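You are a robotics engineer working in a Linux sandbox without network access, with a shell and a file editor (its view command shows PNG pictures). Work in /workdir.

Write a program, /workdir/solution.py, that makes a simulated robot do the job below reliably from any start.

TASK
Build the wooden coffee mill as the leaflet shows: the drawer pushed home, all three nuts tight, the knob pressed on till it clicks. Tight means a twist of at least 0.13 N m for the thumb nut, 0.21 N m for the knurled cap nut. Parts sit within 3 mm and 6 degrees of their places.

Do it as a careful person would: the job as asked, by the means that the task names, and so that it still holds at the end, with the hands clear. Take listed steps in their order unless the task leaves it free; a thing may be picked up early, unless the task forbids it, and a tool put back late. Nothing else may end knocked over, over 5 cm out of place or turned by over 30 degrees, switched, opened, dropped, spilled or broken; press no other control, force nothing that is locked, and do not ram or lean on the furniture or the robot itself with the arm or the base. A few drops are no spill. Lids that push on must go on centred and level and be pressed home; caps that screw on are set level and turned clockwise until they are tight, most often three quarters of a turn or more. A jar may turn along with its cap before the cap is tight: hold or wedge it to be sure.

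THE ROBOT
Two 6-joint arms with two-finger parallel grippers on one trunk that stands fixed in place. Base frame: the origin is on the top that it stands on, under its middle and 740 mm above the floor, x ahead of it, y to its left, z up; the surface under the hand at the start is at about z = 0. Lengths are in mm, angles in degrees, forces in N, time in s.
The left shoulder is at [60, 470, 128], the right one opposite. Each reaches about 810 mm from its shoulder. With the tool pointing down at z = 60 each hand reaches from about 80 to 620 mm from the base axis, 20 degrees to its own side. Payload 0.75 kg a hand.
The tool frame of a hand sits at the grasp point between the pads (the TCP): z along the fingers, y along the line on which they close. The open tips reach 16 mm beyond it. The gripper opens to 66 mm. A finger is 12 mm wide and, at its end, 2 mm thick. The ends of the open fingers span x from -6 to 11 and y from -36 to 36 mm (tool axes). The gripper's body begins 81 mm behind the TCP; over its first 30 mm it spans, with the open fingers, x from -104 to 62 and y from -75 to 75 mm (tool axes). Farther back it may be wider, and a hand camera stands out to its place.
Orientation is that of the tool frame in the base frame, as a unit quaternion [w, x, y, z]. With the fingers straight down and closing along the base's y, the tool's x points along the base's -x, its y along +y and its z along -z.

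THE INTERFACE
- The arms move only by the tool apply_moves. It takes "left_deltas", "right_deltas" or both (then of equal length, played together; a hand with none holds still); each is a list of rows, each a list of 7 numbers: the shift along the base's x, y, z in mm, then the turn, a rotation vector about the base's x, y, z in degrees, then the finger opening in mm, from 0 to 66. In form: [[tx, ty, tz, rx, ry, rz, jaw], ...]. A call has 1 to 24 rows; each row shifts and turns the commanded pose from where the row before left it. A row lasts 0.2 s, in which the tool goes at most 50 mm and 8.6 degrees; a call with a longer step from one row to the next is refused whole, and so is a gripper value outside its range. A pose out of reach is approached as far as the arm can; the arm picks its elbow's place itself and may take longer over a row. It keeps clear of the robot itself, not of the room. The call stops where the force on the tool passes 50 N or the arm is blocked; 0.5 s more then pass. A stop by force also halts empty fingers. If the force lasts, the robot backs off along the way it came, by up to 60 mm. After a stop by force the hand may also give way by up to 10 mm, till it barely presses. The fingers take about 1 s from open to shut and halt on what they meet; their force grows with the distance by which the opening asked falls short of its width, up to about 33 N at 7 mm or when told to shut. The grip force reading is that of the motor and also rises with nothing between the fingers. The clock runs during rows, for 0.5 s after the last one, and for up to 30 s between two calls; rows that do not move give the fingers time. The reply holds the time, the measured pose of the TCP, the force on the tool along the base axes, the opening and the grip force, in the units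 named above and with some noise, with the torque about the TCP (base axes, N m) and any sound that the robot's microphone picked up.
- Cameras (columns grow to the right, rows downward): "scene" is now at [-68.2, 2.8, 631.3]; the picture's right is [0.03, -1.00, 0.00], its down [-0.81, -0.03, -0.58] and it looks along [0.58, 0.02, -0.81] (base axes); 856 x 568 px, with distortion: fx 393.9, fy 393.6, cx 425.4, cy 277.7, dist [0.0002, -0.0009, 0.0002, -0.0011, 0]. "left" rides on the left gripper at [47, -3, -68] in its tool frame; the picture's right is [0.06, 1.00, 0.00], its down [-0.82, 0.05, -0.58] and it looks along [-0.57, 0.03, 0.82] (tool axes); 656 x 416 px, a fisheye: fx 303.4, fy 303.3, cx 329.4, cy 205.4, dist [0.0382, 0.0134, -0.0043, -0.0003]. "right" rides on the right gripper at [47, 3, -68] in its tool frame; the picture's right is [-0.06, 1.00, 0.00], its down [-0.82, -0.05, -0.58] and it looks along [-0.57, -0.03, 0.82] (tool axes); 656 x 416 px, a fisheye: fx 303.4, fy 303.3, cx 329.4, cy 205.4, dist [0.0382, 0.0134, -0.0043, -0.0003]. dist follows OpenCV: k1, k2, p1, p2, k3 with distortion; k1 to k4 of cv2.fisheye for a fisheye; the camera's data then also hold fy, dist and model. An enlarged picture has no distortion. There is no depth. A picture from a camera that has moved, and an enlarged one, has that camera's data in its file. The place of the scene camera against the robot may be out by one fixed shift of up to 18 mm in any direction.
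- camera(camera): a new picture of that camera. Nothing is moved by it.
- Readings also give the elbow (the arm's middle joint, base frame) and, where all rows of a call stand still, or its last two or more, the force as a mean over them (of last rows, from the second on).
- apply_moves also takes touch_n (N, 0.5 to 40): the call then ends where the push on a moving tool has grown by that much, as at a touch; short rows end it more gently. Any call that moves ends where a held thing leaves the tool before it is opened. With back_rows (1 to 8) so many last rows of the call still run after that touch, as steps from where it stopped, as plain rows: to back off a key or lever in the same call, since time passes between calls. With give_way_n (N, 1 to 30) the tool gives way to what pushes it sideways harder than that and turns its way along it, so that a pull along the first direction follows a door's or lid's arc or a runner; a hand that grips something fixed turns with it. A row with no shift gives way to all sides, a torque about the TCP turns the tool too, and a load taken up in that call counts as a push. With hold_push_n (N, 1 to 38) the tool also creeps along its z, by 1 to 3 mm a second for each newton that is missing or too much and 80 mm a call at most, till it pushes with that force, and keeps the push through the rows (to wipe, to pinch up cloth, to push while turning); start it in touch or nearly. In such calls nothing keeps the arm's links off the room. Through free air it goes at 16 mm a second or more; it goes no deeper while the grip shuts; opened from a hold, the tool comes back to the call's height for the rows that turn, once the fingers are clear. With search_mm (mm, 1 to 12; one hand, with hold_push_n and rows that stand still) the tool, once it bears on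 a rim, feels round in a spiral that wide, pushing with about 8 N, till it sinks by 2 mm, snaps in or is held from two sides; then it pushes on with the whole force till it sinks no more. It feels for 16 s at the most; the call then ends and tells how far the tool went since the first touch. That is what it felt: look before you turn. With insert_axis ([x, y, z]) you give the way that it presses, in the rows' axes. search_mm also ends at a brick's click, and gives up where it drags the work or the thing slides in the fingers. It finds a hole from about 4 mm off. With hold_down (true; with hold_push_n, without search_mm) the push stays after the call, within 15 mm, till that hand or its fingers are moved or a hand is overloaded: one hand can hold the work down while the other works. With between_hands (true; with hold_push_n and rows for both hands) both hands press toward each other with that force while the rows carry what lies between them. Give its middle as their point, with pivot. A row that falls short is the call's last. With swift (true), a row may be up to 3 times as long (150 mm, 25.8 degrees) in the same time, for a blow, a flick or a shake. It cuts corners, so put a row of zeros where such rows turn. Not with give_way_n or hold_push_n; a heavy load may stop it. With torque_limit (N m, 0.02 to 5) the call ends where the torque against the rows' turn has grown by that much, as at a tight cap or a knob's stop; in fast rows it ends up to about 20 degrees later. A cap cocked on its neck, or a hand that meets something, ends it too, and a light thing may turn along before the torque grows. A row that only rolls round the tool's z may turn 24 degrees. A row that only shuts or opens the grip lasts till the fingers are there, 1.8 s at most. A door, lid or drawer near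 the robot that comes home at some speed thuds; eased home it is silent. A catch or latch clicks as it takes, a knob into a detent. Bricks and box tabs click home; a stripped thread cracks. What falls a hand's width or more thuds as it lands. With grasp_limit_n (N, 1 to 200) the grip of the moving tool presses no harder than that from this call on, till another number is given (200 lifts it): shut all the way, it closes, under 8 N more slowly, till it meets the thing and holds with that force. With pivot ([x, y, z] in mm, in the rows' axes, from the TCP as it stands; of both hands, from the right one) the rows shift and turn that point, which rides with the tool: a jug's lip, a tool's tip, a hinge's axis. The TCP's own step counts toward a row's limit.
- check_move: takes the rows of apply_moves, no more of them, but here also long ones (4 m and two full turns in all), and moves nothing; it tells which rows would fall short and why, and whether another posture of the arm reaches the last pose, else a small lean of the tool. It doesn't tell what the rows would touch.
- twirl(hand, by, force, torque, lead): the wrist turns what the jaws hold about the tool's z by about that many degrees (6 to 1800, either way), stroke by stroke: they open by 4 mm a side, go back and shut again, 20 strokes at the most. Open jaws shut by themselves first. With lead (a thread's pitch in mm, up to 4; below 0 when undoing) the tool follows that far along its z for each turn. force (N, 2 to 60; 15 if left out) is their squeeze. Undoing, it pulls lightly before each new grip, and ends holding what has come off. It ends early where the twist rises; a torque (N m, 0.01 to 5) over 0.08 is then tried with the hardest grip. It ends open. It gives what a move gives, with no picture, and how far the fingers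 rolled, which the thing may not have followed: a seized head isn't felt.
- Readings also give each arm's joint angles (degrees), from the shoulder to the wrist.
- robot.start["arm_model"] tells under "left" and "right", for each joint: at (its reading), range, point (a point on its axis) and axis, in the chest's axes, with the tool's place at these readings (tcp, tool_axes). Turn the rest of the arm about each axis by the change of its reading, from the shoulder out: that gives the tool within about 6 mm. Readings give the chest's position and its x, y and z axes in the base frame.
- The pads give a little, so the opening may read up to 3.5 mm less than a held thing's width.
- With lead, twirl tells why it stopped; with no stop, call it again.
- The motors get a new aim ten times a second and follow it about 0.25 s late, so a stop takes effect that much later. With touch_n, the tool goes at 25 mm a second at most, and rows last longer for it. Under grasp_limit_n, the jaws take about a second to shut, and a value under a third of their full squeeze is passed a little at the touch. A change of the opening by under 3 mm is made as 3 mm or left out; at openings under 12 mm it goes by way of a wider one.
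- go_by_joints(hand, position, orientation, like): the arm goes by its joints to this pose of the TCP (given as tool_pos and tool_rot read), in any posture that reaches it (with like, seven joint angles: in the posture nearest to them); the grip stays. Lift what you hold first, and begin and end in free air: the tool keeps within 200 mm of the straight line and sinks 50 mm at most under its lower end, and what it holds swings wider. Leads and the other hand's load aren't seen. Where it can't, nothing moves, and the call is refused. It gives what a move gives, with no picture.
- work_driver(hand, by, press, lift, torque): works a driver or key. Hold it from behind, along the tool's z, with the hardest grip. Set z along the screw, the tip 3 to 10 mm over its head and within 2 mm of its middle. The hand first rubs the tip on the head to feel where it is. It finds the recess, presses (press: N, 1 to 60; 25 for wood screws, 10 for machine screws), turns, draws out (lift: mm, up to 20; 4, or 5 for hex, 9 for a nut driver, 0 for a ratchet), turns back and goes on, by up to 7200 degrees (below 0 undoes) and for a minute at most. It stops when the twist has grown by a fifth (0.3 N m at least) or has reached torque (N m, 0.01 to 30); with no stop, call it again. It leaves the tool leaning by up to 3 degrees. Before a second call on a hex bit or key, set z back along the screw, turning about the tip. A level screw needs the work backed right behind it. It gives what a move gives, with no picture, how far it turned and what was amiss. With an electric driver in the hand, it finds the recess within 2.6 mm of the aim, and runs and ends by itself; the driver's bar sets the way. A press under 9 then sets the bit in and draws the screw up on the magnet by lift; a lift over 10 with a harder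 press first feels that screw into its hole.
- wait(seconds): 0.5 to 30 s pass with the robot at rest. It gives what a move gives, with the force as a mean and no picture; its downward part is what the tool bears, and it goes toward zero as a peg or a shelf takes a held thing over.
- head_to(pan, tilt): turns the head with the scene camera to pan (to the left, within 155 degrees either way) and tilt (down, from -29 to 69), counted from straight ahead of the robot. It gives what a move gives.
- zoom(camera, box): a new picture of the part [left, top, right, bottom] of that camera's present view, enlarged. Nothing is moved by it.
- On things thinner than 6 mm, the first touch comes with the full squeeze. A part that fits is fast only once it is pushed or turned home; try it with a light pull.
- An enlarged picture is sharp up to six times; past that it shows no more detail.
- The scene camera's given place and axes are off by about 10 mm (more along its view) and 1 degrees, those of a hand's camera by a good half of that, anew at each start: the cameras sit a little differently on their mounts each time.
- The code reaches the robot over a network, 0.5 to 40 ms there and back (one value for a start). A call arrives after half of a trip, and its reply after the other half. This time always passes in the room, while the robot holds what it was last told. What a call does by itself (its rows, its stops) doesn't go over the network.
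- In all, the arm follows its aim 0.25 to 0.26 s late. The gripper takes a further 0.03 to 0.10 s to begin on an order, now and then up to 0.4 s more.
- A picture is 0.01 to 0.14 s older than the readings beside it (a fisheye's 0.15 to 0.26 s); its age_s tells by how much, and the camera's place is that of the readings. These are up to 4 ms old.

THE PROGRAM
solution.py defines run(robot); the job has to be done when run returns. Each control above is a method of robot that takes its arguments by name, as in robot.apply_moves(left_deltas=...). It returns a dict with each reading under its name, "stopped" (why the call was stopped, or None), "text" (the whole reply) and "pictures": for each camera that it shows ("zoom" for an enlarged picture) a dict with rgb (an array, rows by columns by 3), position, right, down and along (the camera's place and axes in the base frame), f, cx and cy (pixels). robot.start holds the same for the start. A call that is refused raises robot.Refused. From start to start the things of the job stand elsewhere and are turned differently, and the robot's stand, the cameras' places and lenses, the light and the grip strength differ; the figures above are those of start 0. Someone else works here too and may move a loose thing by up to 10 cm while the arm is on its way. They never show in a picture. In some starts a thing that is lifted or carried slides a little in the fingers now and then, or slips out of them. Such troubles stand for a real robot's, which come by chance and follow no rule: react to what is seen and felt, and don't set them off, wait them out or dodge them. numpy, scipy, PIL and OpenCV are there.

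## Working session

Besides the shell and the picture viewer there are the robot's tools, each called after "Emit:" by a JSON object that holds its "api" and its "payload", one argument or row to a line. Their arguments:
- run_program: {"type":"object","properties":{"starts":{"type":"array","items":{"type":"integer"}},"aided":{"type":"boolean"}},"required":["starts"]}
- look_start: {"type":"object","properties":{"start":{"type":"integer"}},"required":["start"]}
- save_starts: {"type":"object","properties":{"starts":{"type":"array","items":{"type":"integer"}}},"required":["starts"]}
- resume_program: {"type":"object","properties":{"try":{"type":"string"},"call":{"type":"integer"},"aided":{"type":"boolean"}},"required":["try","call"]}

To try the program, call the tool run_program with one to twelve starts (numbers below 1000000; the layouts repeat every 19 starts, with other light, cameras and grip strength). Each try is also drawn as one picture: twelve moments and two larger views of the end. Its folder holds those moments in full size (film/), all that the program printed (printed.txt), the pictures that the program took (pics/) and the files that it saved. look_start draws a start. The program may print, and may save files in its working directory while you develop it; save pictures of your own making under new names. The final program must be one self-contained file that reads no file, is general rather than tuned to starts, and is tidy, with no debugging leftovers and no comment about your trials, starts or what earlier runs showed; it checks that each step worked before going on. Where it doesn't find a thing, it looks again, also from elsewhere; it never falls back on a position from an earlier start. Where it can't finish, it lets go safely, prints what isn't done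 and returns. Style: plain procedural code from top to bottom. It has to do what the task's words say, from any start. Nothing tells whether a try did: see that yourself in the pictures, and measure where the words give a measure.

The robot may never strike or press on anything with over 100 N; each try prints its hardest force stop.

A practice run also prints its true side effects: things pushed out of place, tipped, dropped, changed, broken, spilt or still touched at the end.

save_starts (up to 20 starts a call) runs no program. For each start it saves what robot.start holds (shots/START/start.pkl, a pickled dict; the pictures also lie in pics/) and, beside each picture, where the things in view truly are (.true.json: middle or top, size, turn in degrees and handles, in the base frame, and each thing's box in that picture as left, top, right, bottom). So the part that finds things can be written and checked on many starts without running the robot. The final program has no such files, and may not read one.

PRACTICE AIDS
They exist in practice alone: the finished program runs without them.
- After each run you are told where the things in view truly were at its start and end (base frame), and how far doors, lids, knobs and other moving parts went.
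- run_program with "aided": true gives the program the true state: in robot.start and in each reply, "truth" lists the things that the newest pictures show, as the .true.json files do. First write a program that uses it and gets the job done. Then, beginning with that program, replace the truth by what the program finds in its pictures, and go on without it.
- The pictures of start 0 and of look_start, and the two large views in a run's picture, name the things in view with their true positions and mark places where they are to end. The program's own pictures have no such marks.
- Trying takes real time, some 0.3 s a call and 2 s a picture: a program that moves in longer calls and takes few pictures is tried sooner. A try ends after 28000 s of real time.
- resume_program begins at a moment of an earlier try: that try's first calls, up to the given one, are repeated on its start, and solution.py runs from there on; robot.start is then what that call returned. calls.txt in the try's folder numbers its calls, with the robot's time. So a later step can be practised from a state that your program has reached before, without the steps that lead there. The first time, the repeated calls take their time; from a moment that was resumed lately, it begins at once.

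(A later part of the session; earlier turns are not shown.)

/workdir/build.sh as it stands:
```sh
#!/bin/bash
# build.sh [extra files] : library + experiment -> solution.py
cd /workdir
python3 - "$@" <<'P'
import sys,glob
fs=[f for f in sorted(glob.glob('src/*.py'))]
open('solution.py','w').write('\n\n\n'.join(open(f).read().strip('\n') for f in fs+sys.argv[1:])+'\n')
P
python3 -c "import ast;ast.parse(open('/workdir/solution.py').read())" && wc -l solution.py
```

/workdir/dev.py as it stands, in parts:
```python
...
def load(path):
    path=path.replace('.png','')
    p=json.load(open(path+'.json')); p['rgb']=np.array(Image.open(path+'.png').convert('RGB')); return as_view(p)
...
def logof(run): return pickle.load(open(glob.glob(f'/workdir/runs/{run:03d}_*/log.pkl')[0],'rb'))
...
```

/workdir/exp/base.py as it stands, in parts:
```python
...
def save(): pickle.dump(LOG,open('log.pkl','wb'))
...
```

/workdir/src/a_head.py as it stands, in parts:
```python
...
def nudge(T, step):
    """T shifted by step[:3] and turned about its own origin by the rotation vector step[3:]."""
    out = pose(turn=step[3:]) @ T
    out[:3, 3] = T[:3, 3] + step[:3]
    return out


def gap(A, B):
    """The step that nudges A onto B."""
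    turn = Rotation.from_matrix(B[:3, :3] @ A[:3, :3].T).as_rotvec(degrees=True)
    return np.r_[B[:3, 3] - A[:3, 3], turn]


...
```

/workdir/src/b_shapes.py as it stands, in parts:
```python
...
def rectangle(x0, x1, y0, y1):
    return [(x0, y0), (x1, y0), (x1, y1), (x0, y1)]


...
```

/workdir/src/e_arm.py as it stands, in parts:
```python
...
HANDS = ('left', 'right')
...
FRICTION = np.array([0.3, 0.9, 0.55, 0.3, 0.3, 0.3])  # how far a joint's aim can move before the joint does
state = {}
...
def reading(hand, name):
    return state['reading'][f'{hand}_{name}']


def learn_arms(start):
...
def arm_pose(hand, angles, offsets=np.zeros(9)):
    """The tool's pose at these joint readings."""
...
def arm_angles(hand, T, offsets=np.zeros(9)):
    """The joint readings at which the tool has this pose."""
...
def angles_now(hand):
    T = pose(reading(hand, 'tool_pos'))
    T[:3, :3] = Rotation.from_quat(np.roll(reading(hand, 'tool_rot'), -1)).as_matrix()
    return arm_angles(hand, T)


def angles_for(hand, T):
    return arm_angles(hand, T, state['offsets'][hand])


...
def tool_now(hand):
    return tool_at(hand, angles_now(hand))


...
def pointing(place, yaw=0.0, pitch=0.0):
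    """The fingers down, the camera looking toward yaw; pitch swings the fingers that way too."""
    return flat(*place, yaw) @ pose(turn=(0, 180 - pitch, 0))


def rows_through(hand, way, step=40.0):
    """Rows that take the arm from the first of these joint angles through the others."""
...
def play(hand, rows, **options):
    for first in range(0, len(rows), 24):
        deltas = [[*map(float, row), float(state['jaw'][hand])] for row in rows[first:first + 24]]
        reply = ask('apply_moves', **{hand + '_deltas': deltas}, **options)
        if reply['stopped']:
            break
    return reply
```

```bash
cd /workdir && cat > an2.py <<'E'
from dev import *
st=pickle.load(open('shots/0/start.pkl','rb')); state['reading']=st; learn_arms(st)
L=logof(4); hand='right'; cmd=tool_now(hand); 
def jac(q):
    T=arm_pose(hand,q); return np.array([gap(T,arm_pose(hand,q+.01*e))/.01*np.r_[[180/np.pi/1000]*3,1,1,1] for e in np.eye(6)])
for n,name,kw,r,t in L[:58]:
    for row in kw['right_deltas']: cmd=nudge(cmd,np.array(row[:6]))
    state['reading']=r; q=angles_now(hand); qc=arm_angles(hand,cmd)
    tau=jac(q)@np.r_[r['right_ft_force'],r['right_ft_torque']]
    print(n,(qc-q).round(2),'tau',tau.round(2),'cart',gap(tool_now(hand),cmd).round(1))
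print(L[5][3]['text'][:300])
E
python3 an2.py
```

```text
1 [ 0.41 -0.72  0.02 -0.86 -0.22 -0.19] tau [ 0.37 -0.44 -4.14  0.19 -3.07 -0.02] cart [-0.4 -0.4  5.5  0.5 -1.1  0.5]
2 [ 0.4  -0.27  0.08 -0.54 -0.43  0.41] tau [-0.11 -0.83 -3.37 -0.15 -2.15  0.01] cart [-0.8  1.2  1.6  0.4 -0.7 -0.1]
3 [ 0.62  0.04  0.16 -0.72 -0.4   0.6 ] tau [ 0.01 -0.1   0.15 -0.1   0.03  0.02] cart [-1.8  1.8 -1.2 -0.1 -0.7 -0. ]
4 [ 0.54  0.45  0.52 -0.53 -0.46  0.52] tau [ 0.09 -1.77 -1.37 -0.05  0.07 -0.01] cart [-1.9  1.5 -6.3 -0.7 -0.3 -0. ]
5 [ 0.69  0.53  0.35 -0.75 -0.34  0.46] tau [-0.22 -1.86 -1.67 -0.13 -0.12 -0.02] cart [-2.3  1.8 -6.  -0.8 -0.5  0.2]
6 [ 0.56  0.31  0.78 -0.71 -0.73  0.32] tau [-0.21 -1.14 -0.54 -0.19  0.14 -0.  ] cart [-1.7  1.1 -6.6 -0.6 -0.5  0.2]
7 [ 0.61  0.71  0.41 -0.8  -0.4   0.39] tau [ 0.18 -1.96 -1.66  0.07 -0.07 -0.03] cart [-1.5  1.5 -7.8 -1.  -0.5  0.2]
8 [ 0.5   0.56  0.53 -0.69 -0.6   0.31] tau [-0.02 -1.48 -1.25 -0.04 -0.01  0.  ] cart [-1.2  1.4 -7.3 -0.7 -0.5  0.1]
9 [ 0.47  0.82  0.16 -0.76 -0.42  0.32] tau [-0.04 -1.62 -1.2  -0.09  0.12 -0.03] cart [-0.4  2.  -7.4 -0.8 -0.5  0.1]
10 [ 0.19  0.47 -0.42 -1.05 -0.15  0.03] tau [0.06 0.74 2.03 0.05 1.04 0.02] cart [ 2.8  1.6 -1.8 -0.3 -1.   0.1]
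11 [ 0.12  0.12 -0.34 -0.86 -0.34 -0.16] tau [0.24 1.08 2.5  0.09 1.32 0.03] cart [ 2.8  1.6  0.6  0.2 -1.   0.2]
12 [ 0.13 -0.27 -0.38 -0.99 -0.39 -0.17] tau [0.29 1.55 2.04 0.17 0.58 0.02] cart [ 3.   1.3  3.8  0.6 -1.3  0.3]
13 [ 0.29 -0.74 -0.41 -1.2  -0.3  -0.03] tau [-0.38  2.14  1.47 -0.14 -0.2   0.04] cart [ 2.3  0.6  7.7  0.9 -1.6  0.3]
14 [ 0.31 -0.92 -0.39 -1.17 -0.44  0.08] tau [-0.02  1.61 -0.26  0.05 -1.11 -0.  ] cart [ 2.1  0.8  8.9  1.2 -1.7  0.2]
15 [ 0.36 -1.02 -0.3  -1.35 -0.42  0.11] tau [ 0.42  2.47  1.12  0.28 -0.68 -0.01] cart [ 2.1  0.1  9.3  1.1 -1.9  0.1]
16 [ 0.1  -0.96 -0.28 -1.   -0.32 -0.02] tau [-0.06  1.89  0.26  0.04 -0.94 -0.01] cart [ 2.7 -0.6  8.8  1.1 -1.5  0. ]
17 [ 0.28 -1.1  -0.18 -1.12 -0.18  0.17] tau [ 0.04  2.54  1.35  0.09 -0.5   0.  ] cart [ 1.3 -1.3  9.4  0.9 -1.6 -0. ]
18 [ 0.35 -1.5   0.49 -1.09 -0.88  0.26] tau [ 0.03  2.51  1.31  0.09 -0.54  0.01] cart [ 0.6 -1.4  9.1  1.3 -1.7 -0. ]
19 [ 0.52 -1.66  0.84 -1.29 -1.05  0.43] tau [ 0.27  2.64  1.35  0.19 -0.57 -0.02] cart [-0.3 -1.8  8.4  1.2 -1.9 -0.1]
20 [ 0.3  -1.42  0.54 -1.14 -0.65  0.38] tau [ 0.1   2.25  1.05  0.12 -0.62  0.01] cart [ 0.7 -2.5  8.2  0.9 -1.6 -0.2]
21 [ 0.43 -1.16  0.42 -1.19 -0.72  0.35] tau [ 0.01  1.23 -0.49  0.09 -1.16 -0.03] cart [ 0.4 -1.2  6.9  0.9 -1.7 -0.1]
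22 [ 0.32 -1.27  0.32 -1.11 -0.84  0.3 ] tau [ 0.28  2.32  1.31  0.23 -0.42 -0.03] cart [ 1.  -1.2  8.2  1.2 -1.7 -0.2]
23 [ 0.52 -1.44  0.52 -1.43 -0.76  0.52] tau [ 0.43  2.39  1.42  0.29 -0.38 -0.03] cart [ 0.1 -2.1  8.5  0.9 -2.  -0.2]
24 [ 0.35 -1.13  0.33 -1.27 -0.67  0.45] tau [ 0.24  1.54  0.1   0.18 -0.76 -0.01] cart [ 1.1 -1.7  7.1  0.8 -1.8 -0.3]
25 [ 0.37 -1.56  0.98 -1.35 -1.23  0.14] tau [ 0.37  2.67  1.72  0.26 -0.28 -0.01] cart [ 0.8 -2.4  7.1  1.1 -2.   0. ]
26 [ 0.62 -1.05  1.27 -0.88 -1.11  0.56] tau [ 0.11 -0.59 -3.63 -0.08 -2.62  0.02] cart [-2.2 -0.7  1.6  0.5 -1.2 -0.1]
27 [ 0.69 -0.69  1.27 -0.83 -0.98  0.56] tau [ 0.06 -0.71 -3.11 -0.11 -2.09 -0.02] cart [-2.7 -0.1 -1.1  0.  -0.9  0. ]
28 [ 0.54 -0.29  1.17 -0.65 -1.03  0.31] tau [ 0.23 -1.17 -2.38 -0.02 -1.18 -0.04] cart [-1.7  0.8 -3.8 -0.1 -0.6  0.1]
29 [ 0.72  0.03  1.08 -0.66 -0.84  0.32] tau [-0.1  -0.82 -0.72 -0.15 -0.11  0.01] cart [-2.8  1.6 -5.7 -0.5 -0.5  0.3]
30 [ 0.73  0.35  0.88 -0.85 -0.99  0.75] tau [ 0.1  -1.96 -1.39 -0.09  0.15 -0.03] cart [-1.6  2.8 -7.2 -0.5 -0.7 -0.1]
31 [ 0.67  0.58  0.64 -1.   -0.75  0.62] tau [-0.24 -1.35 -1.12 -0.2   0.03 -0.04] cart [-0.7  2.6 -7.8 -0.8 -0.7 -0.1]
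32 [ 0.63  0.3   0.76 -0.91 -0.8   0.56] tau [-0.23 -0.98 -1.17 -0.19 -0.4  -0.02] cart [-1.1  1.8 -6.2 -0.6 -0.7 -0. ]
33 [ 0.47  0.41  0.79 -0.62 -0.88  0.24] tau [-0.44 -1.39 -1.25 -0.27 -0.07 -0.01] cart [-0.8  2.  -7.3 -0.5 -0.4  0.2]
34 [ 0.67  0.71  0.35 -0.85 -0.58  0.44] tau [ 0.05 -1.52 -1.31 -0.05 -0.02 -0.03] cart [-1.2  2.9 -7.4 -0.8 -0.6  0.1]
35 [ 0.51  0.44  0.58 -0.71 -0.65  0.28] tau [ 0.46 -0.41  0.85  0.1   0.73  0.01] cart [-0.9  1.7 -6.5 -0.6 -0.5  0.2]
36 [ 0.67  0.61  0.43 -0.86 -0.56  0.27] tau [ 0.08 -1.77 -1.69 -0.03 -0.18 -0.04] cart [-1.5  2.3 -7.1 -0.8 -0.6  0.3]
37 [ 0.69  0.27  0.53 -0.79 -0.66  0.19] tau [-0.03 -0.83  0.09 -0.1   0.36 -0.02] cart [-2.1  1.9 -4.9 -0.4 -0.7  0.4]
38 [ 0.66  0.6   0.41 -0.95 -0.61  0.41] tau [-0.47 -1.88 -1.56 -0.25 -0.03  0.02] cart [-1.2  2.1 -7.  -0.7 -0.8  0.2]
39 [ 0.49  0.36  0.49 -0.67 -0.68  0.28] tau [ 0.1  -0.6   0.45 -0.08  0.56 -0.05] cart [-1.   1.6 -5.5 -0.4 -0.6  0.2]
40 [ 0.56  0.67  0.28 -0.92 -0.58  0.36] tau [ 0.16 -1.87 -1.35  0.02  0.15 -0.04] cart [-0.6  2.1 -7.  -0.7 -0.7  0.2]
41 [ 0.63  0.87  0.16 -0.99 -0.59  0.46] tau [-0.05 -1.78 -1.55 -0.06 -0.09 -0.01] cart [-0.6  2.7 -7.9 -0.8 -0.8  0.1]
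42 [ 0.47  0.74 -0.19 -1.12 -0.23  0.2 ] tau [-0.37 -0.64  0.55 -0.14  0.84 -0.03] cart [ 1.   2.  -5.1 -0.7 -0.9  0.2]
43 [ 0.22  0.58 -0.43 -1.29 -0.35  0.03] tau [0.2  1.47 3.76 0.01 2.07 0.04] cart [ 3.7  2.2 -2.7 -0.3 -1.3  0.1]
44 [ 0.08  0.42 -0.22 -0.85 -0.39 -0.21] tau [ 0.64  1.36  3.59  0.23  1.99 -0.01] cart [ 3.1  1.6 -2.4 -0.1 -0.9  0.2]
45 [ 0.28  0.24 -0.1  -1.03 -0.55 -0.03] tau [ 0.05  1.39  3.76 -0.02  2.15  0.03] cart [ 2.2  1.9 -1.6  0.  -1.1  0.3]
46 [ 0.16  0.04 -0.17 -0.92 -0.3  -0.04] tau [ 0.07  0.16 -0.45  0.11 -0.26 -0.02] cart [ 2.4  0.9  0.3  0.1 -1.   0.2]
47 [ 0.29 -0.14 -0.37 -1.09 -0.29 -0.02] tau [0.11 2.05 2.54 0.07 0.76 0.05] cart [ 2.1  1.4  2.8  0.4 -1.3  0.3]
48 [ 0.26 -0.45  0.25 -1.11 -0.8   0.02] tau [0.25 1.68 2.3  0.16 0.75 0.03] cart [ 2.2  0.6  2.   0.5 -1.4  0.2]
49 [ 0.33 -0.52 -0.1  -1.15 -0.42  0.1 ] tau [-0.11  0.58 -1.31  0.07 -1.25 -0.  ] cart [ 1.7  0.5  4.4  0.6 -1.5  0.2]
50 [ 0.5  -0.82  0.15 -1.41 -0.68  0.24] tau [-0.05  1.98  1.62  0.01  0.    0.  ] cart [ 1.2  0.3  5.3  0.7 -1.8  0.2]
51 [ 0.28 -0.89 -0.2  -1.12 -0.4   0.05] tau [-0.04  2.14  1.33  0.01 -0.34  0.03] cart [ 1.9  0.1  7.8  1.  -1.6  0.2]
52 [ 0.44 -1.1  -0.01 -1.37 -0.69  0.18] tau [ 0.03  2.25  0.95  0.06 -0.73  0.05] cart [ 1.5  0.2  8.4  1.2 -1.9  0.1]
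53 [ 0.4  -0.92 -0.28 -1.12 -0.43  0.17] tau [ 0.43  2.44  0.84  0.27 -0.77 -0.01] cart [ 1.1  0.6  8.5  1.1 -1.6  0.1]
54 [ 0.3  -0.77 -0.45 -1.12 -0.19  0.18] tau [ 0.29  2.35  0.45  0.21 -1.05  0.  ] cart [ 1.7  0.2  8.2  0.9 -1.6  0. ]
55 [ 0.3  -1.02  0.02 -1.01 -0.41  0.08] tau [-0.1   2.64  1.61  0.02 -0.36  0.01] cart [ 1.  -0.7  7.7  0.9 -1.5  0.1]
56 [ 0.19 -1.16  0.11 -1.11 -0.64  0.07] tau [ 0.31  2.    1.12  0.22 -0.42  0.04] cart [ 2.2 -0.9  8.3  1.1 -1.7  0. ]
57 [ 0.26 -1.24  0.12 -1.07 -0.67  0.31] tau [ 0.32  2.48  0.91  0.2  -0.61 -0.03] cart [ 1.5 -0.8  8.9  1.2 -1.7 -0.2]
58 [ 0.47 -1.3   0.27 -1.21 -0.71  0.35] tau [ 0.15  2.32  1.24  0.13 -0.49 -0.01] cart [ 0.3 -0.8  8.6  1.1 -1.8 -0. ]
clock: 5.8
left_tool_pos: [372.2, 274.9, 247.7]
left_tool_rot: [-0.006, 0.001, 1.0, 0.005]
left_ft_force: [2.0, -1.7, 1.7]
left_ft_torque: [-0.01, 0.14, -0.03]
left_finger_gap: 66.1
left_grip_force: 0.0
left_joint angles: [32.1, 2.4, 0.0, 83.4, -0.1, 95.1, 32.0]
left_elbow: [121.1, 432.1, 424.9]
rig
```

```bash
cd /workdir && cat > an3.py <<'E'
from dev import *
from scipy.optimize import least_squares
for run,s in ((5,1),(4,0),(3,0)):
  st=pickle.load(open(f'shots/{s}/start.pkl','rb')); L=logof(run)
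  for hand in HANDS:
    state['reading']=st; learn_arms(st); q0=angles_now(hand); rows=[]; Q=[]; N=[]; acc=np.eye(4); A=[]
    for n,name,kw,r,t in L:
        if name in('go_by_joints',) or (name=='apply_moves' and (r['stopped'] or 'short' in r['text'])): print('break',n,name,r['stopped']); break
        if name!='apply_moves' or hand+'_deltas' not in kw: continue
        for row in kw[hand+'_deltas']: acc=nudge(acc,np.array(row[:6]))
        state['reading']=r; Q.append(angles_now(hand)); A.append(acc)
    if len(Q)<10: continue
    Q=np.array(Q); A=np.array(A)
    def res(x,use):
        off=np.r_[x[6:12]*use,0,0,0]; T0=arm_pose(hand,q0+x[:6],off); C=A.copy(); C[:,:3,:3]=A[:,:3,:3]@T0[:3,:3]; C[:,:3,3]+=T0[:3,3]
        return np.r_[((arm_angles(hand,C,off)-Q)/FRICTION).ravel(),x/5]
    for use in (0,1):
        s_=least_squares(res,np.zeros(12),args=(use,),loss='soft_l1'); r=s_.fun[:-12].reshape(-1,6)*FRICTION
        print(run,hand,len(Q),use,'rms',r.std(0),'start',s_.x[:6],'dq',s_.x[6:])
E
python3 an3.py
```

```text
5 left 126 0 rms [0.26 0.62 0.69 0.2  0.52 0.34] start [ 0.11 -0.44 -0.49  0.05 -0.15  0.01] dq [0. 0. 0. 0. 0. 0.]
5 left 126 1 rms [0.26 0.6  0.69 0.2  0.51 0.34] start [ 0.14  0.4  -0.23  0.1   0.07  0.01] dq [-0.19 -0.78 -0.65  0.04  0.1  -0.  ]
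5 right 135 0 rms [0.33 0.71 0.74 0.22 0.36 0.42] start [ 0.08 -1.02  0.11 -0.08 -0.16  0.19] dq [0. 0. 0. 0. 0. 0.]
5 right 135 1 rms [0.32 0.71 0.74 0.22 0.37 0.41] start [ 0.12 -0.26  0.39 -0.08  0.06  0.21] dq [-0.06 -0.64 -0.35 -0.08 -0.24  0.  ]
break 155 apply_moves None
4 left 12 0 rms [0.12 0.5  0.74 0.1  0.43 0.17] start [ 0.13 -0.28 -0.73  0.01  0.22 -0.03] dq [0. 0. 0. 0. 0. 0.]
4 left 12 1 rms [0.1  0.55 0.69 0.09 0.43 0.16] start [ 0.09 -0.01 -0.2   0.02  0.33 -0.04] dq [-0.01 -0.32  0.14  0.07 -0.8   0.  ]
break 155 apply_moves None
4 right 108 0 rms [0.18 0.69 0.44 0.23 0.28 0.24] start [-0.09 -0.98 -0.11  0.14 -0.11 -0.05] dq [0. 0. 0. 0. 0. 0.]
4 right 108 1 rms [0.17 0.64 0.45 0.22 0.28 0.23] start [-0.04  0.2  -0.42 -0.02  0.29 -0.06] dq [ 0.14 -0.83 -0.98 -0.    0.4  -0.  ]
3 left 28 0 rms [0.22 0.55 0.63 0.15 0.42 0.26] start [-0.1  -0.57 -0.28  0.18 -0.13 -0.01] dq [0. 0. 0. 0. 0. 0.]
3 left 28 1 rms [0.2  0.62 0.58 0.16 0.43 0.24] start [-0.1  -0.21  0.13  0.15  0.05  0.  ] dq [-0.24 -0.34  0.01  0.22 -0.61  0.  ]
3 right 93 0 rms [0.18 0.71 0.5  0.12 0.33 0.19] start [-0.07 -0.77 -0.2  -0.04 -0.07 -0.01] dq [0. 0. 0. 0. 0. 0.]
3 right 93 1 rms [0.18 0.72 0.49 0.1  0.29 0.18] start [-0.06  0.2   0.11 -0.07 -0.03 -0.01] dq [ 0.23 -1.37  0.42  0.05 -0.58  0.  ]
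```

```bash
cd /workdir && cat > an4.py <<'E'
from dev import *
def series(run,s,hand):
    st=pickle.load(open(f'shots/{s}/start.pkl','rb')); L=logof(run)
    state['reading']=st; learn_arms(st); cmd=tool_now(hand); out=[]
    for n,name,kw,r,t in L:
        if name=='apply_moves' and 'short' in r['text']: break
        if name!='apply_moves' or hand+'_deltas' not in kw: continue
        for row in kw[hand+'_deltas']: cmd=nudge(cmd,np.array(row[:6]))
        state['reading']=r; out.append((r['clock'],angles_now(hand),arm_angles(hand,cmd),gap(tool_now(hand),cmd)))
    return [np.array(x) for x in zip(*out)]
W=np.full((900,1500,3),255,np.uint8)
def plot(i,j,x,y,c,ttl,ys=2.2):
    x0,y0=j*500,i*225; cv2.rectangle(W,(x0,y0),(x0+499,y0+224),(0,0,0)); cv2.line(W,(x0,y0+112),(x0+499,y0+112),(200,200,200))
    cv2.putText(W,f'{ttl} [{x.min():.0f},{x.max():.0f}]',(x0+5,y0+14),0,.45,(0,0,0))
    for a,b,k in zip(x,y,c): cv2.circle(W,(int(x0+10+480*(a-x.min())/np.ptp(x)),int(y0+112-np.clip(b/ys,-1,1)*108)),2,(255,0,0) if k>0.05 else (0,0,255) if k<-.05 else (0,160,0),-1)
t,q,c,g=series(5,1,'right'); d=np.diff(c,axis=0,prepend=c[:1])
for i,k in enumerate((0,1,2,4)):
    plot(i,0,q[:,k],(c-q)[:,k],d[:,k],f'run5 j{k} vs angle'); plot(i,1,t,(c-q)[:,k],d[:,k],f'run5 j{k} vs time')
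t,q,c,g=series(4,0,'right'); d=np.diff(c,axis=0,prepend=c[:1])
for i,k in enumerate((0,1,2,4)): plot(i,2,t[:85],(c-q)[:85,k],d[:85,k],f'run4 j{k} vs time')
Image.fromarray(W).save('m.png')
E
python3 an4.py
```

```text
(no output)
```

View /workdir/m.png

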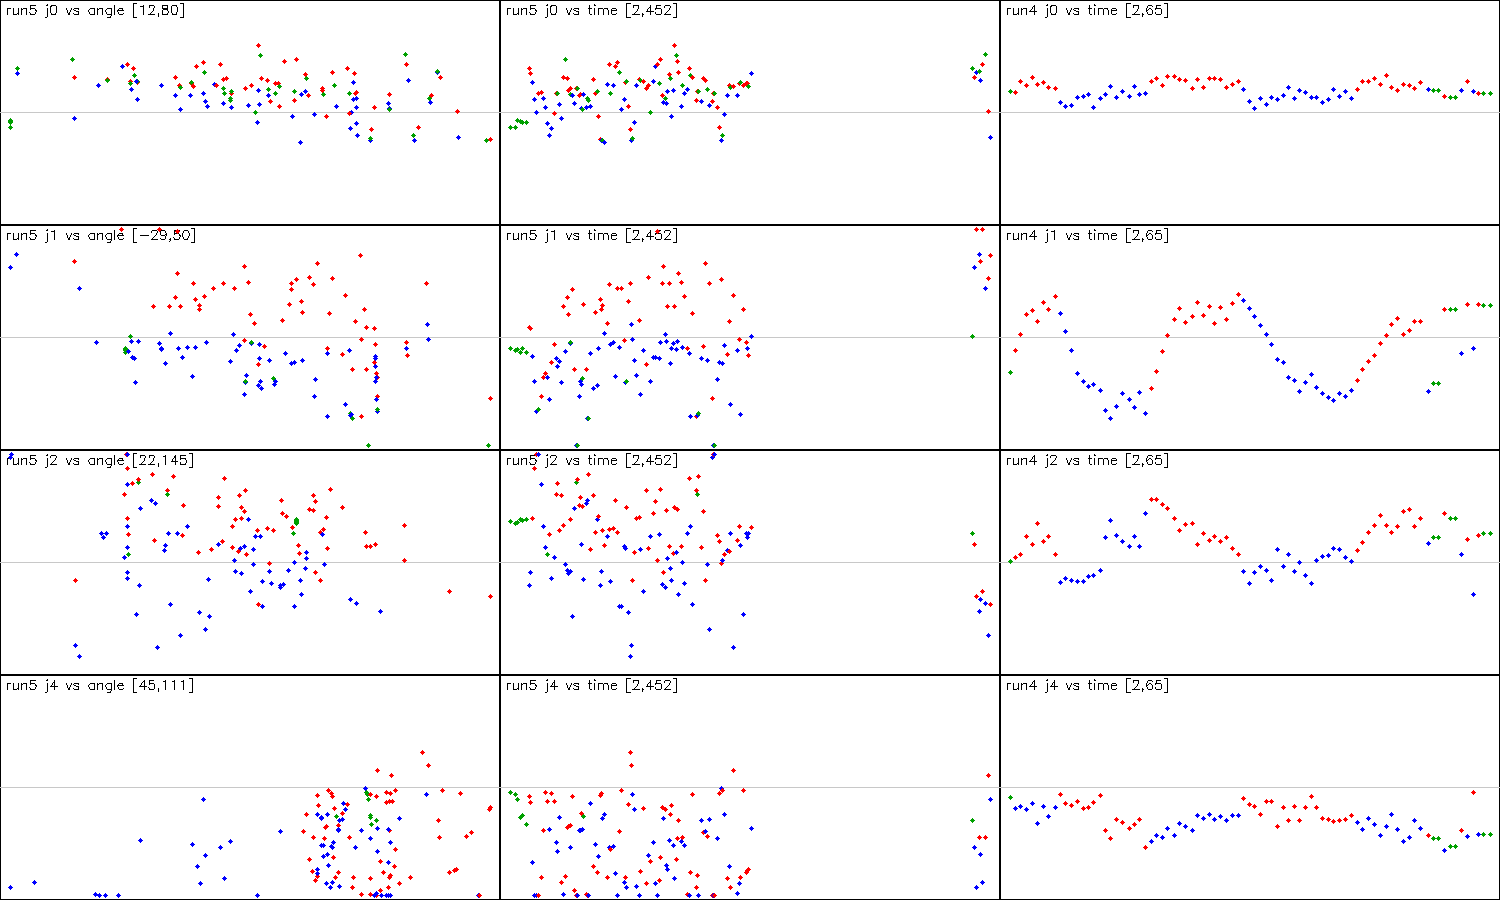

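```bash
cd /workdir && cat > exp/e6.py <<'E'
import pickle,time
np.set_printoptions(precision=2,suppress=True,linewidth=200)
def run(robot):
    state.update(robot=robot,reading=robot.start); learn_arms(robot.start)
    hand='right'; rng=np.random.default_rng(0); out=[]; Z6=np.zeros(6)
    T=pointing([260,-60,215],50)
    play(hand,rows_through(hand,[angles_now(hand),angles_for(hand,pointing([300,-250,300],50)),angles_for(hand,T)]))
    def show(tag): 
        g=gap(T,tool_now(hand)); out.append((tag,g,angles_now(hand),reading(hand,'ft_force'))); print(tag,g,reading(hand,'ft_force'))
    for i in range(3): play(hand,[Z6]*2); show('zero')
    for i in range(8): play(hand,[np.array([.02*(-1)**i,0,0,0,0,0]),Z6]); show('tiny')
    for i in range(16): play(hand,[np.array([.3*(1 if i<8 else -1),0,0,0,0,0]),Z6]); show('x.3')
    for n,rows in ((1,1),(1,4),(3,1),(3,6)):
        play(hand,[np.array([0,0,10.,0,0,0])]*2+[Z6]); play(hand,[np.array([0,0,-7.,0,0,0])]*2+[Z6]); show(f'start')
        for i in range(8): play(hand,[np.array([0,0,-n/rows,0,0,0])]*rows+[Z6]); show(f'down{n}/{rows}')
        play(hand,[np.array([0,0,n*8.-6,0,0,0])])
    for gain in (1,.6):
      for trial in range(5):
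        T=pointing(np.array([260,-60,215])+rng.uniform(-15,15,3),50+rng.uniform(-15,15))
        for it in range(2): play(hand,rows_through(hand,[angles_now(hand),angles_for(hand,T)])+[Z6])
        for it in range(5):
            g=gap(tool_now(hand),T); g[2:]=0; play(hand,[g*gain,Z6]); show(f'fb{gain}')
    pickle.dump(out,open('log.pkl','wb'))
E
./build.sh exp/e6.py
```

```text
488 solution.py
```

Emit:
{"api": "run_program", "payload": {
  "starts": [3]
}}

```text
start 3: the program ran to its end; ended at 147 s after 142 calls; force stops 0; side effects: none; picture: runs/007_start3/film.png
truly, at the start (base frame, mm): mill case middle [258.0, 25.0, 74.0], turned -90.0 degrees; burr shaft middle [417.0, 13.0, 52.0], turned 77.0 degrees; ring burr middle [237.0, 299.0, 5.0], turned -114.0 degrees; mill hopper middle [137.0, 293.0, 21.0], turned 180.0 degrees; bearing bridge middle [79.0, 187.0, 1.0], turned 23.0 degrees; nylon collar middle [334.0, -123.0, 2.0], turned -49.0 degrees; notched wheel middle [107.0, 61.0, 0.0], turned 146.0 degrees; mill crank middle [257.0, -133.0, 8.0], turned 82.0 degrees; mill drawer middle [71.0, -280.0, 16.0], turned -117.0 degrees; thumb nut middle [335.0, 352.0, 2.0], turned -8.0 degrees; thumb nut middle [448.0, 93.0, 2.0], turned 152.0 degrees; knurled cap nut middle [81.0, -39.0, 5.0], turned -59.0 degrees; crank knob middle [121.0, -104.0, 10.0], turned 164.0 degrees; shaft block middle [346.0, 171.0, 4.0], turned -80.0 degrees
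truly, at the end (base frame, mm): mill case middle [258.0, 25.0, 74.0], turned -90.0 degrees; burr shaft middle [417.0, 13.0, 52.0], turned 77.0 degrees; ring burr middle [237.0, 299.0, 5.0], turned -114.0 degrees; mill hopper middle [137.0, 293.0, 21.0], turned 180.0 degrees; bearing bridge middle [79.0, 187.0, 1.0], turned 23.0 degrees; nylon collar middle [334.0, -123.0, 2.0], turned -49.0 degrees; notched wheel middle [107.0, 61.0, 0.0], turned 146.0 degrees; mill crank middle [257.0, -133.0, 8.0], turned 82.0 degrees; mill drawer middle [71.0, -280.0, 16.0], turned -117.0 degrees; thumb nut middle [335.0, 352.0, 2.0], turned -8.0 degrees; thumb nut middle [448.0, 93.0, 2.0], turned 152.0 degrees; knurled cap nut middle [81.0, -39.0, 5.0], turned -59.0 degrees; crank knob middle [121.0, -104.0, 10.0], turned 164.0 degrees; shaft block middle [346.0, 171.0, 4.0], turned -80.0 degrees; leaflet middle [596.0, 80.0, 128.0], turned -83.0 degrees
1  0.35] [4.4, 9.3, 4.4]
fb1 [-0.4   0.22 -3.8  -0.12  0.46  0.35] [6.1, 11.8, 5.2]
fb1 [ 0.09  0.45 -0.08 -0.07 -0.14 -0.17] [4.2, 8.9, 1.3]
fb1 [ 0.09  0.45 -0.08 -0.07 -0.14 -0.17] [4.1, 10.4, 1.5]
fb1 [ 0.09  0.45 -0.08 -0.07 -0.14 -0.17] [4.3, 9.4, 0.0]
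fb1 [-0.21 -0.15  1.72  0.21 -0.29 -0.17] [5.5, 11.8, 2.1]
fb1 [-0.21 -0.15  1.72  0.21 -0.29 -0.17] [4.4, 9.1, 1.8]
fb1 [-0.72 -0.01  2.91  0.28  0.23  0.23] [6.7, 11.3, 5.8]
fb1 [ 0.08 -0.11  3.01  0.43  0.16  0.23] [3.2, 7.9, 3.1]
fb1 [ 0.08 -0.11  3.01  0.43  0.16  0.23] [2.9, 7.3, 2.4]
fb1 [ 0.08 -0.11  3.01  0.43  0.16  0.23] [3.3, 7.3, 1.9]
fb1 [ 0.08 -0.11  3.01  0.43  0.16  0.23] [3.3, 7.7, 2.3]
fb1 [ 0.9   1.56 -0.49  0.3  -0.12  0.12] [-5.8, -12.5, -5.4]
fb1 [ 1.    1.76 -0.39  0.3  -0.12  0.12] [2.2, 3.7, 4.1]
fb1 [ 0.9   0.86 -3.59 -0.    0.    0.12] [5.6, 9.7, 5.1]
fb1 [ 0.4   0.16 -5.29 -0.2   0.16  0.12] [6.3, 10.7, 5.0]
fb1 [ 0.4   0.16 -5.29 -0.2   0.16  0.12] [5.7, 12.3, 4.0]
fb0.6 [-0.05 -0.93 -0.12 -0.05  0.1  -0.16] [6.2, 14.2, 4.1]
fb0.6 [-0.05 -0.93 -0.12 -0.05  0.1  -0.16] [3.5, 9.2, 1.2]
fb0.6 [-0.05 -0.93 -0.12 -0.05  0.1  -0.16] [2.7, 4.7, -1.1]
fb0.6 [-0.05 -0.93 -0.12 -0.05  0.1  -0.16] [1.3, 3.6, -2.1]
fb0.6 [-0.05 -0.93 -0.12 -0.05  0.1  -0.16] [2.4, 6.4, -0.4]
fb0.6 [ 0.54 -0.91  0.68  0.1   0.06  0.1 ] [-5.6, -10.6, -4.4]
fb0.6 [ 0.44 -0.41  0.78  0.1   0.06  0.16] [-6.4, -11.9, -6.9]
fb0.6 [ 0.34 -0.11  0.28  0.1   0.06  0.16] [-5.2, -10.6, -4.0]
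fb0.6 [0.24 0.39 0.48 0.04 0.16 0.25] [-5.5, -12.2, -5.9]
fb0.6 [0.34 0.69 0.48 0.1  0.06 0.25] [-2.7, -4.1, -1.0]
fb0.6 [-0.37  0.99 -0.15  0.03 -0.36  0.11] [-4.9, -10.0, -3.7]
fb0.6 [ 0.23  1.99  0.05  0.27 -0.63  0.11] [2.2, 2.5, 3.1]
fb0.6 [ 0.13  2.09 -0.55  0.27 -0.63  0.11] [2.9, 6.1, 4.4]
fb0.6 [-0.37  1.19 -3.45 -0.07 -0.41  0.11] [3.3, 8.0, 3.5]
fb0.6 [ 0.93 -0.21 -5.45 -0.12 -0.3   0.  ] [4.0, 10.6, 4.6]
fb0.6 [-0.05 -0.14  0.24 -0.09  0.21  0.21] [4.7, 12.3, 1.0]
fb0.6 [-0.15 -0.34  0.24 -0.09  0.21  0.21] [4.3, 9.6, -0.1]
fb0.6 [-0.15 -0.34  0.24 -0.09  0.21  0.21] [4.3, 9.5, -0.9]
fb0.6 [-0.25 -0.64  0.24 -0.13  0.32  0.1 ] [1.1, 2.4, -3.4]
fb0.6 [-0.25 -0.64  0.24 -0.13  0.32  0.1 ] [1.0, 2.5, -2.8]
fb0.6 [-0.18  0.22 -0.02 -0.04  0.11 -0.09] [-7.1, -13.4, -7.2]
fb0.6 [-0.18  0.22 -0.02 -0.04  0.11  0.06] [-5.0, -9.3, -4.0]
fb0.6 [-0.18  0.22 -0.02 -0.04  0.11  0.06] [-4.0, -9.9, -3.9]
fb0.6 [-0.18  0.22 -0.02 -0.04  0.11  0.06] [-4.3, -9.3, -4.2]
fb0.6 [ 0.62  0.02 -0.02 -0.04  0.11  0.06] [-2.3, -4.4, -0.9]
```

```bash
cd /workdir && head -64 runs/007_start3/printed.txt | cut -c1-90
```

```text
zero [-0.1  -3.2  -2.8  -0.3   0.11  0.16] [-5.9, -10.7, -5.0]
zero [-0.1  -3.2  -2.8  -0.3   0.11  0.16] [-6.3, -11.7, -4.6]
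zero [-0.1  -3.2  -2.8  -0.3   0.11  0.16] [-5.9, -12.9, -4.1]
tiny [-0.1  -3.2  -2.8  -0.3   0.11  0.16] [-6.5, -11.9, -4.4]
tiny [-0.1  -3.2  -2.8  -0.3   0.11  0.16] [-4.8, -10.6, -3.8]
tiny [-0.1  -3.2  -2.8  -0.3   0.11  0.16] [-7.0, -10.9, -3.4]
tiny [-0.1  -3.2  -2.8  -0.3   0.11  0.16] [-5.7, -11.8, -5.4]
tiny [-0.1  -3.2  -2.8  -0.3   0.11  0.16] [-5.9, -11.7, -4.4]
tiny [-0.1  -3.2  -2.8  -0.3   0.11  0.16] [-6.5, -11.4, -4.2]
tiny [-0.1  -3.2  -2.8  -0.3   0.11  0.16] [-5.5, -10.9, -4.1]
tiny [-0.1  -3.2  -2.8  -0.3   0.11  0.16] [-6.1, -11.1, -5.1]
x.3 [-0.1  -3.2  -2.8  -0.3   0.11  0.16] [-6.4, -12.0, -5.0]
x.3 [-0.1  -3.2  -2.8  -0.3   0.11  0.16] [-6.7, -10.8, -5.0]
x.3 [-0.1  -3.2  -2.8  -0.3   0.11  0.16] [-6.1, -10.9, -5.0]
x.3 [ 0.1  -2.5  -2.9  -0.15  0.06  0.16] [-6.1, -11.1, -5.1]
x.3 [ 1.   -0.9  -1.8  -0.    0.    0.16] [-6.8, -11.8, -5.5]
x.3 [ 1.   -0.9  -1.8  -0.    0.    0.16] [-4.2, -10.0, -3.8]
x.3 [ 1.   -0.9  -1.8  -0.    0.    0.16] [-4.8, -9.4, -3.4]
x.3 [ 1.   -0.9  -1.8  -0.    0.    0.16] [-4.1, -9.3, -4.1]
x.3 [ 1.   -0.9  -1.8  -0.    0.    0.16] [-4.1, -8.2, -4.0]
x.3 [ 1.   -0.9  -1.7  -0.    0.    0.05] [-3.9, -6.5, -2.4]
x.3 [ 1.   -0.9  -1.7  -0.    0.    0.05] [0.8, 1.3, 0.9]
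x.3 [ 1.   -0.9  -1.7  -0.    0.    0.05] [0.4, 0.2, 1.1]
x.3 [ 1.   -0.9  -1.7  -0.    0.    0.05] [-0.3, 0.7, 1.8]
x.3 [ 1.   -0.9  -1.7  -0.    0.    0.05] [0.6, 0.8, 1.5]
x.3 [ 1.   -0.9  -1.7  -0.    0.    0.05] [1.9, 2.7, 2.8]
x.3 [ 1.   -0.9  -1.7  -0.    0.    0.05] [1.7, 3.4, 3.0]
start [ 1.   -0.1   4.3  -0.    0.    0.05] [2.5, 4.5, 3.2]
down1/1 [ 1.   -0.1   4.3  -0.    0.    0.05] [2.2, 5.4, 3.8]
down1/1 [ 1.2   0.1   2.8   0.05 -0.1   0.05] [3.7, 5.1, 4.0]
down1/1 [ 1.3   0.2   2.7   0.05 -0.1   0.05] [1.8, 6.5, 3.7]
down1/1 [ 1.1   0.1   0.3  -0.    0.    0.05] [3.5, 6.6, 5.1]
down1/1 [ 1.2   0.6  -0.3   0.05 -0.1   0.05] [3.2, 6.9, 4.2]
down1/1 [ 1.    0.4  -3.   -0.    0.    0.05] [3.2, 5.7, 3.5]
down1/1 [ 1.1   0.6  -3.   -0.    0.    0.05] [2.7, 5.4, 4.5]
down1/1 [ 1.2   0.8  -3.5   0.05 -0.1   0.05] [3.5, 6.2, 4.2]
start [ 0.8  -0.2   4.   -0.    0.    0.05] [3.3, 6.9, 5.4]
down1/4 [ 1.   -0.1   3.3  -0.    0.    0.05] [3.0, 6.0, 4.1]
down1/4 [ 1.    0.1   2.9   0.05 -0.1   0.05] [2.9, 6.0, 5.7]
down1/4 [ 1.1   0.3   2.9   0.05 -0.1   0.05] [2.8, 5.7, 5.5]
down1/4 [ 1.3   0.7   2.2   0.2  -0.16  0.05] [4.0, 5.7, 4.1]
down1/4 [ 0.8   0.1   0.7  -0.    0.    0.05] [3.7, 6.7, 4.2]
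down1/4 [ 1.1   0.2  -1.1  -0.    0.    0.05] [4.5, 8.2, 4.5]
down1/4 [ 1.    0.   -2.5  -0.05  0.1   0.05] [1.3, 3.5, 3.2]
down1/4 [ 1.2   0.4  -2.7  -0.    0.    0.05] [3.1, 7.8, 4.0]
start [ 0.8   0.1   6.7   0.2  -0.16  0.05] [2.7, 5.8, 5.0]
down3/1 [ 0.9  -0.2   1.4  -0.05  0.1   0.05] [4.1, 7.9, 5.2]
down3/1 [ 1.2   0.4  -0.8  -0.    0.    0.05] [3.9, 6.9, 4.1]
down3/1 [ 0.9   0.3  -4.4  -0.2   0.16  0.05] [4.8, 8.7, 4.3]
down3/1 [ 1.1   0.7  -6.4  -0.05  0.1   0.05] [3.7, 8.0, 5.4]
down3/1 [  1.1    0.4  -10.1   -0.05   0.1    0.05] [3.7, 8.3, 4.8]
down3/1 [  0.9    0.3  -13.7   -0.3    0.11   0.05] [2.6, 6.0, 2.5]
down3/1 [  0.7    0.6  -16.9   -0.3    0.11   0.05] [5.1, 8.6, 4.9]
down3/1 [  0.6    0.3  -21.3   -0.35   0.21   0.05] [4.9, 10.3, 4.0]
start [ 0.5  -0.2   5.4  -0.    0.    0.05] [2.7, 7.4, 4.6]
down3/6 [ 0.8   0.2   3.1  -0.    0.    0.05] [1.8, 4.5, 3.4]
down3/6 [ 0.7   0.5   0.1  -0.    0.    0.05] [4.0, 6.4, 4.4]
down3/6 [ 0.6   0.2  -4.   -0.05  0.1   0.05] [4.4, 7.6, 4.6]
down3/6 [ 0.8   0.2  -7.6  -0.15  0.06  0.05] [4.3, 8.7, 4.6]
down3/6 [  0.7    0.6  -11.1   -0.2    0.16   0.05] [4.8, 8.1, 4.2]
down3/6 [  0.7    0.5  -14.3   -0.15   0.06   0.05] [3.7, 8.3, 3.1]
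down3/6 [  0.6    0.2  -19.1   -0.3    0.11   0.05] [4.8, 9.9, 4.6]
down3/6 [  1.     0.8  -20.8   -0.26   0.01   0.05] [3.5, 9.4, 3.7]
fb1 [-0.51 -0.09  0.17 -0.4  -0.25 -0.11] [7.2, 14.6, 4.8]
```

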